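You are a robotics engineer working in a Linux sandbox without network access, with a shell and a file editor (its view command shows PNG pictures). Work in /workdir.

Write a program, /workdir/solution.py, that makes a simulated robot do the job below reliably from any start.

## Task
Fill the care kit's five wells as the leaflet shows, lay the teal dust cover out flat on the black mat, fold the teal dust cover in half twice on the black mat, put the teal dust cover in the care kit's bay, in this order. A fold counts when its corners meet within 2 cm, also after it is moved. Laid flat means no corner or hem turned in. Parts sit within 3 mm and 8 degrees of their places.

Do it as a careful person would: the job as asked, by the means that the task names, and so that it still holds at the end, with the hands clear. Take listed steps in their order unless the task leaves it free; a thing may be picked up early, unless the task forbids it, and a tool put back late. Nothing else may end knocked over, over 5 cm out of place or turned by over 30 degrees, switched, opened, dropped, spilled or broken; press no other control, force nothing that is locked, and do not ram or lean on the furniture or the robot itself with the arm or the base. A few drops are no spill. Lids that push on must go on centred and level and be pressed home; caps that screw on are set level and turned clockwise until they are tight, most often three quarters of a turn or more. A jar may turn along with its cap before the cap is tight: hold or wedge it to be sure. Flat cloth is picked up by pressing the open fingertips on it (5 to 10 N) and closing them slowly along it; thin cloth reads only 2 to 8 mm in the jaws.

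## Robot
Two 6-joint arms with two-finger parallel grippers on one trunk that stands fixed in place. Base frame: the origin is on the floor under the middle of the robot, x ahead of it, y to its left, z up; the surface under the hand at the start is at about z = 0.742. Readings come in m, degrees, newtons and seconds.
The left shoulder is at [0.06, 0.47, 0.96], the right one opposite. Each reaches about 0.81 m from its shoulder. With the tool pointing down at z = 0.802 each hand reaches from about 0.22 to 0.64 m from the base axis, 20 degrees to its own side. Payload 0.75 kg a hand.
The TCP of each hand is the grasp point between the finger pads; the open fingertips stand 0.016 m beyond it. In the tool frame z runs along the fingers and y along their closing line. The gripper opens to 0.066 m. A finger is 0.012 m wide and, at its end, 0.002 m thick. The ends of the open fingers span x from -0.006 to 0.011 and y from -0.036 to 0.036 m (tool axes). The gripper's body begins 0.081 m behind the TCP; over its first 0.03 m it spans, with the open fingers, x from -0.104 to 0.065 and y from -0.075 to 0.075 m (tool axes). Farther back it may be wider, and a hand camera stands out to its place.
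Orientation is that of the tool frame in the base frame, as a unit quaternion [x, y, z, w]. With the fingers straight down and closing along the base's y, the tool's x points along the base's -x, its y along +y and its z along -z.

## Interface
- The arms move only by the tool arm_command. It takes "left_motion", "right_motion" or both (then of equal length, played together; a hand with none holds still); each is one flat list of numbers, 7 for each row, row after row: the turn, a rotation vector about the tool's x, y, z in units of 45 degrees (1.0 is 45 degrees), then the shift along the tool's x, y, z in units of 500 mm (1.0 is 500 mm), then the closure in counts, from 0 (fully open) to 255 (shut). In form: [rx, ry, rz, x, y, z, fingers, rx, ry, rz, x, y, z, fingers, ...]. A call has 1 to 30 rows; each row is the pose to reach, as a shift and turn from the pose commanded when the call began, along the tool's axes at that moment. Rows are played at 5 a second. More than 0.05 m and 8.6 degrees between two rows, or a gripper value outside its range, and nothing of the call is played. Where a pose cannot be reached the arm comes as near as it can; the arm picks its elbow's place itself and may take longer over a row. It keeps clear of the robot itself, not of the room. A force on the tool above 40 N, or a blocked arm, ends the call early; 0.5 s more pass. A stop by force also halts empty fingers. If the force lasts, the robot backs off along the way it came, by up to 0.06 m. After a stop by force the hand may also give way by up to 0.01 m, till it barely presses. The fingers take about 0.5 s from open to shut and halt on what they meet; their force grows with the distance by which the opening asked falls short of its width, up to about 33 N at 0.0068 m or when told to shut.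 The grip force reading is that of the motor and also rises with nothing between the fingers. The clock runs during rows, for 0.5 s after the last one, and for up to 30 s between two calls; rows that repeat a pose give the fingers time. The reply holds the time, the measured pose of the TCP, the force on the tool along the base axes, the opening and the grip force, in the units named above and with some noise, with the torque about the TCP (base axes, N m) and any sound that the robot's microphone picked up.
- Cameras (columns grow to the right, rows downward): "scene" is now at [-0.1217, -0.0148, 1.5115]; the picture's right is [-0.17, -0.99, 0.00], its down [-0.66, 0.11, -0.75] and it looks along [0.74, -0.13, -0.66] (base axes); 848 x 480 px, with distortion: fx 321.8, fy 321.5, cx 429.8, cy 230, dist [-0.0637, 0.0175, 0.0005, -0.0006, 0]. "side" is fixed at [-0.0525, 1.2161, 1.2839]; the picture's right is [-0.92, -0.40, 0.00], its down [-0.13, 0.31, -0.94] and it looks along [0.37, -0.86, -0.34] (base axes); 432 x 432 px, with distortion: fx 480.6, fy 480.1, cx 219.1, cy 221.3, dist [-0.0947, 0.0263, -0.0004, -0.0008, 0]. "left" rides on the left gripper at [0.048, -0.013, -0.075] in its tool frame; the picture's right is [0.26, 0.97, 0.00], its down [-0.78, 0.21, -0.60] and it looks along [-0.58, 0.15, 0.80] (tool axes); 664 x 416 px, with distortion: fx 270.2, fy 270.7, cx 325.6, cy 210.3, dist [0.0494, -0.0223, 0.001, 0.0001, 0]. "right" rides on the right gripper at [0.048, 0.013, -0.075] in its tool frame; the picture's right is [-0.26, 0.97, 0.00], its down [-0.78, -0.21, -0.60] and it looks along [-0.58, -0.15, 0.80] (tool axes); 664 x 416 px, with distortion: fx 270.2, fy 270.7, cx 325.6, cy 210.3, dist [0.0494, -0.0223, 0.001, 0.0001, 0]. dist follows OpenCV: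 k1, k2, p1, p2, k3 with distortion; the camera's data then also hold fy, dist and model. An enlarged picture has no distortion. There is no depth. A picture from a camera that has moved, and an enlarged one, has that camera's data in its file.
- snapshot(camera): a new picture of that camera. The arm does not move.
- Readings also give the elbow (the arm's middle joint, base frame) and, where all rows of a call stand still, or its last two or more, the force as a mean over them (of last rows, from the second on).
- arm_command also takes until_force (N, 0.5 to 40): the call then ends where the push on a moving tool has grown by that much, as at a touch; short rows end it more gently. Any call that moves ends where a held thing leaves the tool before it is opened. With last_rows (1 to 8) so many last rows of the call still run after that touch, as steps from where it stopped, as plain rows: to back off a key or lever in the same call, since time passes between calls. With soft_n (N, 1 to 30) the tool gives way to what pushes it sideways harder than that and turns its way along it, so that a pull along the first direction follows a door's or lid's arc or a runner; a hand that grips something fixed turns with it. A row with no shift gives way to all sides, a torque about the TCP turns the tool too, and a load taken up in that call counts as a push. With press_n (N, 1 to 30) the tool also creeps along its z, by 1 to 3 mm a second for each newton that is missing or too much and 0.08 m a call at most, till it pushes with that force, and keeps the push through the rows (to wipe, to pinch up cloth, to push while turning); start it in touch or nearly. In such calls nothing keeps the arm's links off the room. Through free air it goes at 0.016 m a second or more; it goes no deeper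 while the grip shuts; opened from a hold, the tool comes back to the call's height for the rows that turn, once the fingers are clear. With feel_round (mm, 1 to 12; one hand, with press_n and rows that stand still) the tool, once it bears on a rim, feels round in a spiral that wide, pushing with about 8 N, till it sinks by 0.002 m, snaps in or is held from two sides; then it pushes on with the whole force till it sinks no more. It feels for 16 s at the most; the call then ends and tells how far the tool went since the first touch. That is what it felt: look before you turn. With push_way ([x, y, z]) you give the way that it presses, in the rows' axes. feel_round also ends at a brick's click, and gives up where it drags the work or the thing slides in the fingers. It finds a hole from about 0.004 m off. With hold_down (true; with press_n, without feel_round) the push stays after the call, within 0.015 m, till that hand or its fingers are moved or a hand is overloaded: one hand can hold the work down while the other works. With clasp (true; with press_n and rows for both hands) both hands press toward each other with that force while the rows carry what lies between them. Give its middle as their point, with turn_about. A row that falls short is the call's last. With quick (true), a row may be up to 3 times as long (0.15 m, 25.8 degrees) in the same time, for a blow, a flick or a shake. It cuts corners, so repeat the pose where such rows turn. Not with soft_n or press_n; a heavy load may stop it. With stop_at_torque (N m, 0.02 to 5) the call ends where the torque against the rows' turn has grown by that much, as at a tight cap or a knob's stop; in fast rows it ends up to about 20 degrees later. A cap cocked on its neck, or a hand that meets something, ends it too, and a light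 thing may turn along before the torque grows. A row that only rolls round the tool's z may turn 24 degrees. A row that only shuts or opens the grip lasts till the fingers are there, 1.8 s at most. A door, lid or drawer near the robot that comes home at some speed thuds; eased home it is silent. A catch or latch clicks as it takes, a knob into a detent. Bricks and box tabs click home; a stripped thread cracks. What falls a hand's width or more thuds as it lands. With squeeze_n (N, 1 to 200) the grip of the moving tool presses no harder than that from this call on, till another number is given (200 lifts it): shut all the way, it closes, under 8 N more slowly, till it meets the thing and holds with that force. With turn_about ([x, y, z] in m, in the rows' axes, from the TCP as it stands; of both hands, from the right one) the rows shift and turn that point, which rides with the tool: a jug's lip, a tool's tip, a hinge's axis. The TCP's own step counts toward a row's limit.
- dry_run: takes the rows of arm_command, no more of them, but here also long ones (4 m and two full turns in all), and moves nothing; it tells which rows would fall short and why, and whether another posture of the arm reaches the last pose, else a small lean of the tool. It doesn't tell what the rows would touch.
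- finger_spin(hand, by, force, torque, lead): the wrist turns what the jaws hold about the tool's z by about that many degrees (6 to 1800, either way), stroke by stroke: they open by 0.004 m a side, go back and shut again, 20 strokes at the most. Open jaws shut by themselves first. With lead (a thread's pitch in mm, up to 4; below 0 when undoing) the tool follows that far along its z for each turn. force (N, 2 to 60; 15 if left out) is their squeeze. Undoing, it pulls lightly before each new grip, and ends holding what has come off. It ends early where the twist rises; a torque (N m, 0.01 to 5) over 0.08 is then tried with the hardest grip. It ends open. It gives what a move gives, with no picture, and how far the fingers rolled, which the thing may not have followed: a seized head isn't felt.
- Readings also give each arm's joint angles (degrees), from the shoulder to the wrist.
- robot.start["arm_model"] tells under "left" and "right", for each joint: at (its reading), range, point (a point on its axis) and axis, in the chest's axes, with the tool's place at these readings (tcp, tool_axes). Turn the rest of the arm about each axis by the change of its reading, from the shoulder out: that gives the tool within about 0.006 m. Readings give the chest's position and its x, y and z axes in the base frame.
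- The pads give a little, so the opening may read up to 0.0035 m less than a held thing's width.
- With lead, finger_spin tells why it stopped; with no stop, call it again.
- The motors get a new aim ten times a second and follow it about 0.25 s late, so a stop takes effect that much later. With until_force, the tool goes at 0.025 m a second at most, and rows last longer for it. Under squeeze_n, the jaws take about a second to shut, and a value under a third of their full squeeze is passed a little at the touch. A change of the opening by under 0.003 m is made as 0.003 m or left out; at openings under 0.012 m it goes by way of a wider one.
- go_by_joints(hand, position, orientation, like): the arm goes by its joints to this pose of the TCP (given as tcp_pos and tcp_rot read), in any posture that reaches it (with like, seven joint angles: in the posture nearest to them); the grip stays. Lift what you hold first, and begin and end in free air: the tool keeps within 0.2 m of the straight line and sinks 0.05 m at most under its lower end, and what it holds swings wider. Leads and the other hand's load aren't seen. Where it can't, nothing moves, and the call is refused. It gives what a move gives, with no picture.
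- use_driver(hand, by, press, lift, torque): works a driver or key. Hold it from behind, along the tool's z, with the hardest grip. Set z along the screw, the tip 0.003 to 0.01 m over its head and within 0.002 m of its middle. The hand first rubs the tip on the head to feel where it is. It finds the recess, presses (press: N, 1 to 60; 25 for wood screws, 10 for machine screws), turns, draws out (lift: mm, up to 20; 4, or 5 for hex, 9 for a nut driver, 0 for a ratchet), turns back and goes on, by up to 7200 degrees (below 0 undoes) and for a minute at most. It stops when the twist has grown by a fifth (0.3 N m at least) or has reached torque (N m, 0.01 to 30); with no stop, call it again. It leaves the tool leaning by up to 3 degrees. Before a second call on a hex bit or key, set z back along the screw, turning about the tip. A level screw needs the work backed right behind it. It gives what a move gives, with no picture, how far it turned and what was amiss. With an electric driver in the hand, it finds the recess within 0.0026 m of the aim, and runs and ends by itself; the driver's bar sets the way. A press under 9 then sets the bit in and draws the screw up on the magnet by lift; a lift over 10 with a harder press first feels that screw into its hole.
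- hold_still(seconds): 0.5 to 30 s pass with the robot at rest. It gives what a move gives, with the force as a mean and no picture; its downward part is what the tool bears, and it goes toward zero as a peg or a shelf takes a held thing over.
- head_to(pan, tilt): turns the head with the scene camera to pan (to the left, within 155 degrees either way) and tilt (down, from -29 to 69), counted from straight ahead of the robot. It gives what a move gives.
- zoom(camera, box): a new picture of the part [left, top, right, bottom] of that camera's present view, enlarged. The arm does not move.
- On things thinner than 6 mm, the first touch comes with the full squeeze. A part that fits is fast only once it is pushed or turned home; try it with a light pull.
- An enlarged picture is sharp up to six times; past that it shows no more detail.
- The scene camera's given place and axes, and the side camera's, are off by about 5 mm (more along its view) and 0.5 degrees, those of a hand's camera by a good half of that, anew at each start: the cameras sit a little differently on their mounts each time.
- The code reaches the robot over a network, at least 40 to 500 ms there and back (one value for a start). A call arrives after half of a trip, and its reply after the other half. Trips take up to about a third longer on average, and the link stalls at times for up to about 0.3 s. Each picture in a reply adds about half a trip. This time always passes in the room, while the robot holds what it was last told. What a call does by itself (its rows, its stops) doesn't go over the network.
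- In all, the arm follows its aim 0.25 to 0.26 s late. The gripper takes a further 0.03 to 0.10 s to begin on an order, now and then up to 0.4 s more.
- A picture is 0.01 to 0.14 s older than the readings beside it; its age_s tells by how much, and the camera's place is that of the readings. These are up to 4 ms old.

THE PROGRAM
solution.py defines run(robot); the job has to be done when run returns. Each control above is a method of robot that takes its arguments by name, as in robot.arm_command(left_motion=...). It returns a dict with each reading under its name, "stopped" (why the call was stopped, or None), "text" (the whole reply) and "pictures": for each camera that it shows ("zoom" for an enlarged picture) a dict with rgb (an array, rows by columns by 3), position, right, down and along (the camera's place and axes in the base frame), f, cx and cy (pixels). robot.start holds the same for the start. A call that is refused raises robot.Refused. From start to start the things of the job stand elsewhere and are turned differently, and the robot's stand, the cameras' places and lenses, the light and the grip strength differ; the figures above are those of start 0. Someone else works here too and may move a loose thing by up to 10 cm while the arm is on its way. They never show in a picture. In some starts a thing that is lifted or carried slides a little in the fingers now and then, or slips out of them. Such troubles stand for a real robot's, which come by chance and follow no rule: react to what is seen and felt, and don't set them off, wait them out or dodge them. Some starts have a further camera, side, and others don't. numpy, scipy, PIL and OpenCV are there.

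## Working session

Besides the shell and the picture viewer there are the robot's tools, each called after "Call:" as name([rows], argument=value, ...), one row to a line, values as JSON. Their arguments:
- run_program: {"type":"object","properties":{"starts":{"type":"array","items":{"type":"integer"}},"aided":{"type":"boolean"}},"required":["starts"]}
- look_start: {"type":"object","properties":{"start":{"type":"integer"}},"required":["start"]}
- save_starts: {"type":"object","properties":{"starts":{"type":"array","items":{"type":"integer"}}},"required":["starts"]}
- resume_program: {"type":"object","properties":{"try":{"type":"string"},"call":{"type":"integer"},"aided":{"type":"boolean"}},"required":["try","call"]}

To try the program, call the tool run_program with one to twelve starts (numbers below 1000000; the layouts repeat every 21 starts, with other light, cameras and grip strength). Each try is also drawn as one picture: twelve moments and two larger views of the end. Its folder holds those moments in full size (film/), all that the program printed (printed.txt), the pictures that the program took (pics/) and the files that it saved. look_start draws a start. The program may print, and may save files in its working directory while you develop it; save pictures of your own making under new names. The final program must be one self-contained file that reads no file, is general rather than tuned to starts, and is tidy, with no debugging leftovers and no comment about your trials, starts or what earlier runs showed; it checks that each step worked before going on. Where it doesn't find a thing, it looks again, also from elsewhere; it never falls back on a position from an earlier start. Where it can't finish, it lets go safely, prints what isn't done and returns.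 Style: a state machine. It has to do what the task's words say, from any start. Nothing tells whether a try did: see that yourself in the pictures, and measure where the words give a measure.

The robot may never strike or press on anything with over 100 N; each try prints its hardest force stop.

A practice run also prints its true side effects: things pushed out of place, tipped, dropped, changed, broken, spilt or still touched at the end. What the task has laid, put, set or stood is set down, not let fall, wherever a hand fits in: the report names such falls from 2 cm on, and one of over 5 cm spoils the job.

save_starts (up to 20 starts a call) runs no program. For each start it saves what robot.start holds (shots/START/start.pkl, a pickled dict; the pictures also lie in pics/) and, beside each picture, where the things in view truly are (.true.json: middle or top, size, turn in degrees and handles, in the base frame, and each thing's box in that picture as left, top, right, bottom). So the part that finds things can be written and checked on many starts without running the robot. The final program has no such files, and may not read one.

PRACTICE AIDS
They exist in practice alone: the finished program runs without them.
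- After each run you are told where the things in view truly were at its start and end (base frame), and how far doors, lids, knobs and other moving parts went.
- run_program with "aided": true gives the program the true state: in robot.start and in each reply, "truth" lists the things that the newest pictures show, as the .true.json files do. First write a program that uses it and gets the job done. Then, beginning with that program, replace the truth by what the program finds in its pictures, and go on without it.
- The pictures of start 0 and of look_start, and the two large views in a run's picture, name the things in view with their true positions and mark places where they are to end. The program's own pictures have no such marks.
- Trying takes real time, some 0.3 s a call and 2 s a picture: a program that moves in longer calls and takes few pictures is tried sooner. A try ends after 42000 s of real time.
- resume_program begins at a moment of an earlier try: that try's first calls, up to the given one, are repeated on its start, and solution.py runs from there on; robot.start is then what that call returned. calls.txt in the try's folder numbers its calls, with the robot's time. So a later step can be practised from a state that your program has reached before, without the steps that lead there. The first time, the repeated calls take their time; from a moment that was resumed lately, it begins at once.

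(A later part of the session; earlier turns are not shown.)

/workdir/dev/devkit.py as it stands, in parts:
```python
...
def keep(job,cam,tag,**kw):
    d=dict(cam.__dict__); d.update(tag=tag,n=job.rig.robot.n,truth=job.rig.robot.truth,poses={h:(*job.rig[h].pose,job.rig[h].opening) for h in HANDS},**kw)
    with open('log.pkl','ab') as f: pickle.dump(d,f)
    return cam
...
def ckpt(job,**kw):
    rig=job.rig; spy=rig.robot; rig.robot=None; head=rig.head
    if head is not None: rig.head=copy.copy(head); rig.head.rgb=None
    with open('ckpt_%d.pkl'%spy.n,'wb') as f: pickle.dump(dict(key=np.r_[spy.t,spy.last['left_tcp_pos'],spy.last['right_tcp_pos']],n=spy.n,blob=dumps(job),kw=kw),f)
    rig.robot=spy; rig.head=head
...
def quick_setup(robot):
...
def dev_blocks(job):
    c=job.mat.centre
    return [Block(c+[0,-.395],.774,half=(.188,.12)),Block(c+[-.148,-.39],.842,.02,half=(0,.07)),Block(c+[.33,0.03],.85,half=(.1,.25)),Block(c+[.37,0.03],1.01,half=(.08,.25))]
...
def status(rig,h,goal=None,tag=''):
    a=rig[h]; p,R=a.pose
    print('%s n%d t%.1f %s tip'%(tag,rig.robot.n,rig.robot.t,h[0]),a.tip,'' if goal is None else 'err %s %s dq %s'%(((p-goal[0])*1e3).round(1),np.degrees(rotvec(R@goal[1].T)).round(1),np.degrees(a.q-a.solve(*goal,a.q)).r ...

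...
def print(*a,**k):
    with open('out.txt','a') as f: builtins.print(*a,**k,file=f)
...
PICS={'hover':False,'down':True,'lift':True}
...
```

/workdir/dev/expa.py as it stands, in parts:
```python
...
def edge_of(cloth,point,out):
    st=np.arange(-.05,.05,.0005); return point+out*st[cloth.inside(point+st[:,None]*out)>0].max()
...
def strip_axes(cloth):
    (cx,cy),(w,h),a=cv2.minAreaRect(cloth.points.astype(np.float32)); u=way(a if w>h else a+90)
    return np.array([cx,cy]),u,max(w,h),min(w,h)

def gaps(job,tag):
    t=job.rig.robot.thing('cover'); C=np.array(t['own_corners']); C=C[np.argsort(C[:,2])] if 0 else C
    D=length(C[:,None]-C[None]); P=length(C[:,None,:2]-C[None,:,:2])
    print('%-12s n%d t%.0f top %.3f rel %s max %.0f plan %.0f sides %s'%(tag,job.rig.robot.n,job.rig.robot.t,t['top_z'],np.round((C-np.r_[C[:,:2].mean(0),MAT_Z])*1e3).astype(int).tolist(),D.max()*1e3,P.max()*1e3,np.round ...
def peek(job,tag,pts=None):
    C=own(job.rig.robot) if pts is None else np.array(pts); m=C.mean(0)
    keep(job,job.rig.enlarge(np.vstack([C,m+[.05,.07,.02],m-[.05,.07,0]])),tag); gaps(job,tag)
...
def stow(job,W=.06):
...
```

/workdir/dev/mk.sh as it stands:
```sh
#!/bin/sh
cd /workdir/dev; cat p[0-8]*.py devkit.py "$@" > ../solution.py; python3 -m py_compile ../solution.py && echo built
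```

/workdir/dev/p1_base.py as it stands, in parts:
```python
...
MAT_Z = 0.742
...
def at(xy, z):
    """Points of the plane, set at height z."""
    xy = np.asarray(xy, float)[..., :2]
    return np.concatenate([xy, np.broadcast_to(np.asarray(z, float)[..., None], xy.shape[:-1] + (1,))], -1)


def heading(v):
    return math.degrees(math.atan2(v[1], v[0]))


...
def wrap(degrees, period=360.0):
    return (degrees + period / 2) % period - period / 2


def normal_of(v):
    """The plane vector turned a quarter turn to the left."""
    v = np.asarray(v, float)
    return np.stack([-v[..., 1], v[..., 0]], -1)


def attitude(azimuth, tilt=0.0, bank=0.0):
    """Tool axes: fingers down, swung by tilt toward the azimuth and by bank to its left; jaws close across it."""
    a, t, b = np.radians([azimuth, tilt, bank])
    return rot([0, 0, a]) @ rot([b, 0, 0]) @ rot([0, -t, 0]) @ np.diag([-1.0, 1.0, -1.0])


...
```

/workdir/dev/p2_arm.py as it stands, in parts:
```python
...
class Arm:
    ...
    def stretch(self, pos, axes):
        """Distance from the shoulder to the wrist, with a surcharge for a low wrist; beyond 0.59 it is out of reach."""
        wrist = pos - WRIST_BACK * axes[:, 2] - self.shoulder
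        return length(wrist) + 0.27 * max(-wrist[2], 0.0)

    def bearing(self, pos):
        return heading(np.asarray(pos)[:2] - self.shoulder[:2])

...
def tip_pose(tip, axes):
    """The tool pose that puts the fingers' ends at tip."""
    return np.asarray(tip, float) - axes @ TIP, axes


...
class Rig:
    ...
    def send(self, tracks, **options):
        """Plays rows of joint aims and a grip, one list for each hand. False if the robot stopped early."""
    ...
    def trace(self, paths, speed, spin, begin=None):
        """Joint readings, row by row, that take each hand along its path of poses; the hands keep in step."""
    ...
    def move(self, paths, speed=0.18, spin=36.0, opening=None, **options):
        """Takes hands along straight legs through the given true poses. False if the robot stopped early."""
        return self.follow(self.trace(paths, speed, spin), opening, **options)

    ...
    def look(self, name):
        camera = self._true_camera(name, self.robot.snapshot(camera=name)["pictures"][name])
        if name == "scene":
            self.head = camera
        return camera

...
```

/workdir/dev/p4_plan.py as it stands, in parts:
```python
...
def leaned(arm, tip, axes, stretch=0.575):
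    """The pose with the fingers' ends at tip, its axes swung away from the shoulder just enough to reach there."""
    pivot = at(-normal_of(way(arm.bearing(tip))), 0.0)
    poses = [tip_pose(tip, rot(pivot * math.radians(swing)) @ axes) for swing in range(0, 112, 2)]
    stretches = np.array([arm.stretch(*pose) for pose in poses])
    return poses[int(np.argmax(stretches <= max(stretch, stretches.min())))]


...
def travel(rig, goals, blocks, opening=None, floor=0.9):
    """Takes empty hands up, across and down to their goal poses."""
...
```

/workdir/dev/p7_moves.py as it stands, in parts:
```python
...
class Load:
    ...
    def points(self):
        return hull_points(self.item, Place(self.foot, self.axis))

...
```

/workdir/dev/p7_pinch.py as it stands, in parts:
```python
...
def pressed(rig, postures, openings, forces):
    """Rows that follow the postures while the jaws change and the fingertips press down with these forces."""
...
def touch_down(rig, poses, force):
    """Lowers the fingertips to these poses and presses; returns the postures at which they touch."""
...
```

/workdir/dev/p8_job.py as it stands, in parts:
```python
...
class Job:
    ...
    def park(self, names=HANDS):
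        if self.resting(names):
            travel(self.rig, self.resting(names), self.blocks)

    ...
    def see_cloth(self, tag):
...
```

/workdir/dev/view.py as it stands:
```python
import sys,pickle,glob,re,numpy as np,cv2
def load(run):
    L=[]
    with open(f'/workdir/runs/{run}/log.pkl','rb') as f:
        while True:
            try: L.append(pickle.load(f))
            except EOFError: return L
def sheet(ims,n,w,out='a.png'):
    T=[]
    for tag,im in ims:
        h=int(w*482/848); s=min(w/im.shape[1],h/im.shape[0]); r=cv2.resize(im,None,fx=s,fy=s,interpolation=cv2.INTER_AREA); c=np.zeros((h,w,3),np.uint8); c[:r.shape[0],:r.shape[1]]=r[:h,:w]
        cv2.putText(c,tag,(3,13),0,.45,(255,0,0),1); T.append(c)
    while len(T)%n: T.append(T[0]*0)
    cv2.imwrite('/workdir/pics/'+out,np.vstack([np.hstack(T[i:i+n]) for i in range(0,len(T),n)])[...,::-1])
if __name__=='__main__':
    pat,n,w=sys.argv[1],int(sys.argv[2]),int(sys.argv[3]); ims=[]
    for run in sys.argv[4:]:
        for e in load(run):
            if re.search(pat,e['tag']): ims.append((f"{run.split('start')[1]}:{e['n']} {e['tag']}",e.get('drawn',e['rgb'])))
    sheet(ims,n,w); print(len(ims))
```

View /workdir/pics/a.png

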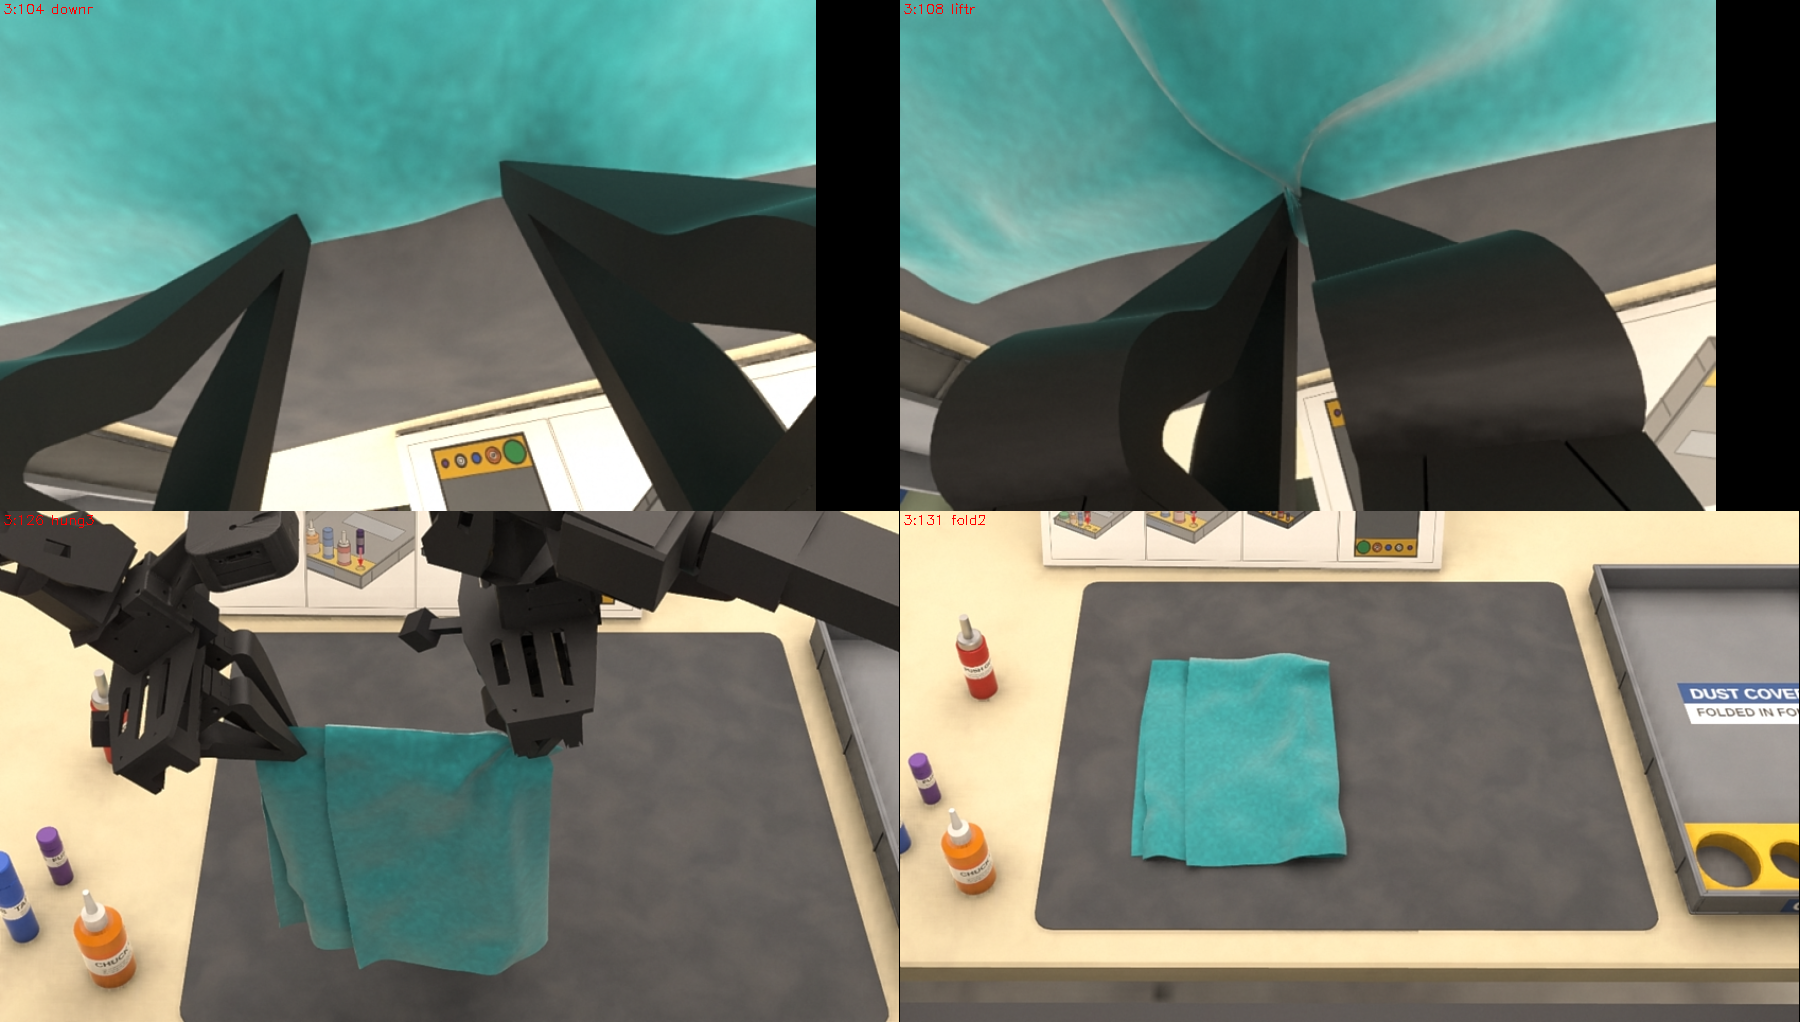

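```bash
cd /workdir/dev; python3 view.py 'downr|liftr|hung3|fold2$' 2 900 033_start3
```

```text
4
```

View /workdir/pics/a.png

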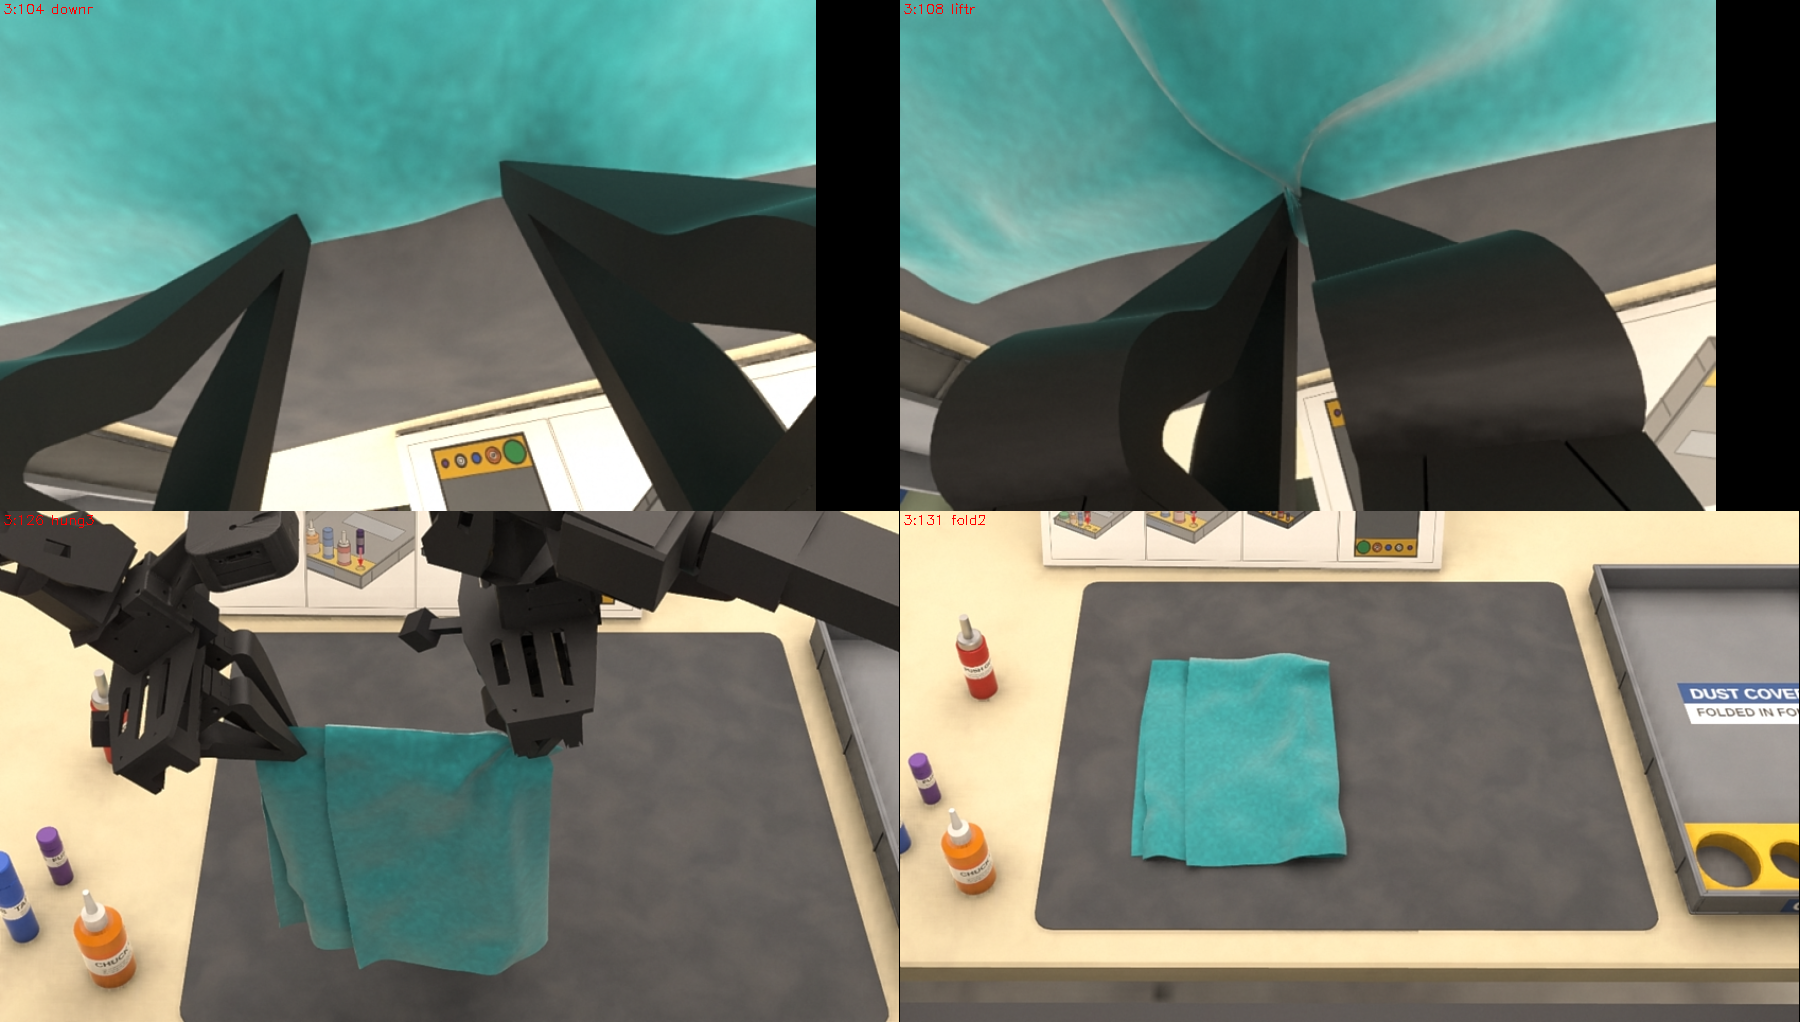

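```bash
cd /workdir/dev; cat >> expa.py <<'E'
def sweep(job,name,start,direction,depth,base=MAT_Z,opening=.064,tag='swept',force=1.0,flip=0):
    rig=job.rig; arm=rig[name]; az=heading(direction); az+=180*(abs(wrap(az-arm.bearing(start)))>120)+flip
    def P(a,z):
        tip=at(start+direction*(a-.006),base+z); poses=[tip_pose(tip,attitude(az,t)) for t in sorted(range(-40,41,4),key=abs)]
        return next((p for p in poses if arm.stretch(*p)<.58),None) or leaned(arm,tip,attitude(az),.585)
    travel(rig,{name:P(-.01,.035)},job.blocks,opening,.79); post=touch_down(rig,{name:P(-.01,.0003)},force)
    rig.send(pressed(rig,rig.trace({name:[P(depth,.0003)]},.025,30,post),{},(force,force))); status(rig,name,P(depth,0),'  '+tag); keep(job,rig.look(name),tag); gaps(job,'  '+tag)
    rig.move({name:[P(depth-.012,.004),P(depth-.025,.035)]},.05); keep(job,rig.look(name),'backed'); gaps(job,'  backed')
E
cat > exp19.py <<'E'
def run(robot):
    global JOB
    spy,job,rig=quick_setup(robot); JOB=job; PICS.clear(); job.blocks=dev_blocks(job); job.bay=job.mat.centre+[.035,-.395]; rig.look('scene')
    try:
        cloth=job.see_cloth('packet'); mid,u,L,B=strip_axes(cloth); u=u*np.sign(u[0]); n=normal_of(u); K=cloth.points[np.argmax(cloth.points@(n-u))]; print(K,mid,u,L,B)
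        for a in (.175,.055):
            sweep(job,'left',edge_of(cloth,K+u*a,n),-n,.04)
        job.park(); cloth=job.see_cloth('y'); peek(job,'yc'); ckpt(job,state='x')
        K=cloth.points[np.argmax(cloth.points@(n-u))]
        sweep(job,'left',edge_of(cloth,K-n*.048,-u),u,.03)
        job.park(); cloth=job.see_cloth('x'); peek(job,'xc'); ckpt(job,state='stow')
        stow(job); ckpt(job,state='done')
    except Exception:
        import traceback; print(traceback.format_exc())
E
./mk.sh expa.py exp19.py; python3 dry.py 033_start3 132 033_start3:fold2$ 2>&1 | grep -v "^ *\(File\|~\|carry\|raise\)" | head -16| cut -c1-150
```

```text
built
SEE packet 0  area 0.0399
[0.3455 0.0949] [0.4527 0.008 ] [0.9999 0.0134] 0.2361091524362564 0.18034300208091736
SEE y 9  area 0.0399
SEE x 14  area 0.0399
SEE packet 14  area 0.0399
packet [0.4527 0.008 ] [0.9999 0.0134] 0.2361091524362564 0.18034300208091736
Traceback (most recent call last):
AttributeError: 'NoneType' object has no attribute 'pose'

sim t 44 calls 14 gap 50 between 100 minq5 0.96
{'left': array([-27., -16., 107.,  -5.,  89.,   2.]), 'right': array([-30., -15., 107.,  -1.,  87.,   1.])} {'left': (array([0.3022, 0.6105, 1.0602]),
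       [-0.5   ,  0.866 ,  0.0024],
```

Call:
resume_program(try="033_start3", call=132, aided=true)

```text
start 3: the program ran to its end; ended at 323 s after 27 calls; force stops 0; side effects: none; picture: runs/034_start3/film.png
truly, at the start (base frame, m): small grease tub middle [0.44, 0.466, 0.764], turned 74.0 degrees; oil dropper bottle middle [0.327, 0.223, 0.789], turned 61.0 degrees; spare tap tube middle [0.359, 0.294, 0.784], turned -77.0 degrees; push grease gun middle [0.532, 0.251, 0.789], turned 36.0 degrees; fuse vial middle [0.407, 0.275, 0.768], turned -98.0 degrees; teal dust cover middle [0.46, -0.152, 0.767], its own corners [[0.502, -0.112, 0.743], [0.579, -0.156, 0.743], [0.43, -0.1, 0.767], [0.304, -0.143, 0.743]], 20% lying open; black mat top [0.48, -0.08, 0.742], turned -90.0 degrees; care kit's bay top [0.515, -0.475, 0.744], turned -90.0 degrees
truly, at the end (base frame, m): small grease tub middle [0.44, 0.466, 0.764], turned 74.0 degrees; oil dropper bottle middle [0.327, 0.223, 0.789], turned 61.0 degrees; spare tap tube middle [0.359, 0.294, 0.784], turned -77.0 degrees; push grease gun middle [0.532, 0.251, 0.789], turned 36.0 degrees; fuse vial middle [0.407, 0.275, 0.768], turned -98.0 degrees; teal dust cover middle [0.453, 0.0, 0.751], its own corners [[0.359, 0.064, 0.743], [0.366, 0.055, 0.743], [0.347, 0.048, 0.745], [0.354, 0.079, 0.743]], 26% lying open; black mat top [0.48, -0.08, 0.742], turned -90.0 degrees; care kit's bay top [0.515, -0.475, 0.744], turned -90.0 degrees; care kit case middle [0.482, -0.475, 0.757], turned -90.0 degrees
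```

```bash
cd /workdir; d=$(ls -d runs/* | tail -1); echo $d; grep -v "off \[" $d/out.txt | cut -c1-220; cd dev; python3 view.py 'swept|backed|^y|^x|bay|stowed' 4 490 $(basename $d)
```

```text
runs/034_start3
resumed from (np.float64(0.005100000000000497), '/workdir/runs/033_start3/ckpt_132.pkl')
SEE packet 134 open 0.29 top 0.776 [[0.346, 0.096, 0.743], [0.361, 0.054, 0.743], [0.334, 0.049, 0.749], [0.343, 0.086, 0.743]] sides [0.045 0.028 0.039 0.01 ] diag [0.049 0.037] area 0.0399
[0.3456 0.0949] [0.4528 0.008 ] [0.9999 0.0134] 0.2361086755990982 0.1803383082151413
  swept n137 t288.2 l tip [0.5244 0.0687 0.743 ] err [3.3 7.7 1. ] [0.8 0.1 0.2] dq [-0.62 -0.27  0.15 -0.67  0.71  0.01] F [-15.5  16.2   9.9] w 0.0616 bank -0.11 tilt -19.21
  swept      n138 t288 top 0.776 rel [[3, 25, 1], [11, -19, 1], [-14, -23, 8], [-2, 16, 2]] max 51 plan 51 sides [45 26 41 10]
  backed     n140 t290 top 0.776 rel [[3, 25, 1], [12, -19, 1], [-13, -23, 8], [-2, 16, 2]] max 51 plan 51 sides [45 26 41 10]
  swept n143 t296.9 l tip [0.4014 0.0628 0.7419] err [ 0.4  0.2 -0.1] [ 0.2  0.2 -0.1] dq [-0.06  0.2  -0.38  0.05  0.41 -0.15] F [-12.3  17.4   4.7] w 0.0619 bank -0.18 tilt 0.16
  swept      n144 t297 top 0.776 rel [[5, 8, 1], [13, 1, 1], [-14, -13, 27], [-3, 4, 4]] max 40 plan 30 sides [11 40 31  9]
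  backed     n146 t299 top 0.776 rel [[4, 2, 1], [13, -3, 1], [-15, -10, 16], [-1, 10, 1]] max 33 plan 29 sides [10 33 29  9]
SEE y 148 open 0.26 top 0.776 [[0.355, 0.06, 0.743], [0.364, 0.055, 0.743], [0.336, 0.048, 0.758], [0.351, 0.068, 0.743]] sides [0.01  0.033 0.029 0.009] diag [0.027 0.018] area 0.0353
yc           n149 t304 top 0.776 rel [[4, 2, 1], [13, -3, 1], [-15, -10, 16], [-1, 10, 1]] max 33 plan 29 sides [10 33 29  9]
  swept n152 t314.4 l tip [0.3595 0.022  0.7415] err [-1.8  0.3 -0.5] [-0.  -0.  -0.1] dq [ 0.15 -0.24  0.59 -0.04 -0.38  0.1 ] F [-13.2  18.1   3.2] w 0.0619 bank -0.00 tilt -0.04
  swept      n153 t314 top 0.775 rel [[6, 4, 2], [6, -5, 1], [-12, -12, 6], [-1, 13, 1]] max 28 plan 27 sides [ 9 20 28 11]
  backed     n155 t316 top 0.775 rel [[2, 3, 1], [9, -6, 1], [-10, -13, 3], [-3, 18, 1]] max 32 plan 32 sides [11 20 32 16]
SEE x 157 open 0.26 top 0.775 [[0.359, 0.064, 0.743], [0.366, 0.055, 0.743], [0.347, 0.048, 0.745], [0.354, 0.079, 0.743]] sides [0.011 0.02  0.032 0.016] diag [0.02  0.027] area 0.0344
xc           n158 t322 top 0.775 rel [[2, 3, 1], [9, -6, 1], [-10, -13, 3], [-3, 18, 1]] max 32 plan 32 sides [11 20 32 16]
SEE packet 159 open 0.26 top 0.775 [[0.359, 0.064, 0.743], [0.366, 0.055, 0.743], [0.347, 0.048, 0.745], [0.354, 0.079, 0.743]] sides [0.011 0.02  0.032 0.016] diag [0.02  0.027] area 0.0344
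packet [0.4572 0.0008] [0.9994 0.0341] 0.22819103300571442 0.16952602565288544
Traceback (most recent call last):
  File "solution.py", line 2317, in run
    stow(job); ckpt(job,state='done')
    ~~~~^^^^^
  File "solution.py", line 2285, in stow
    if not pinch(rig,plans,job.blocks): return False
           ~~~~~^^^^^^^^^^^^^^^^^^^^^^
  File "solution.py", line 1415, in pinch
    travel(rig, {name: plan.pose(0.035) for name, plan in plans.items()}, blocks,
                       ^^^^^^^^^
AttributeError: 'NoneType' object has no attribute 'pose'

10
```

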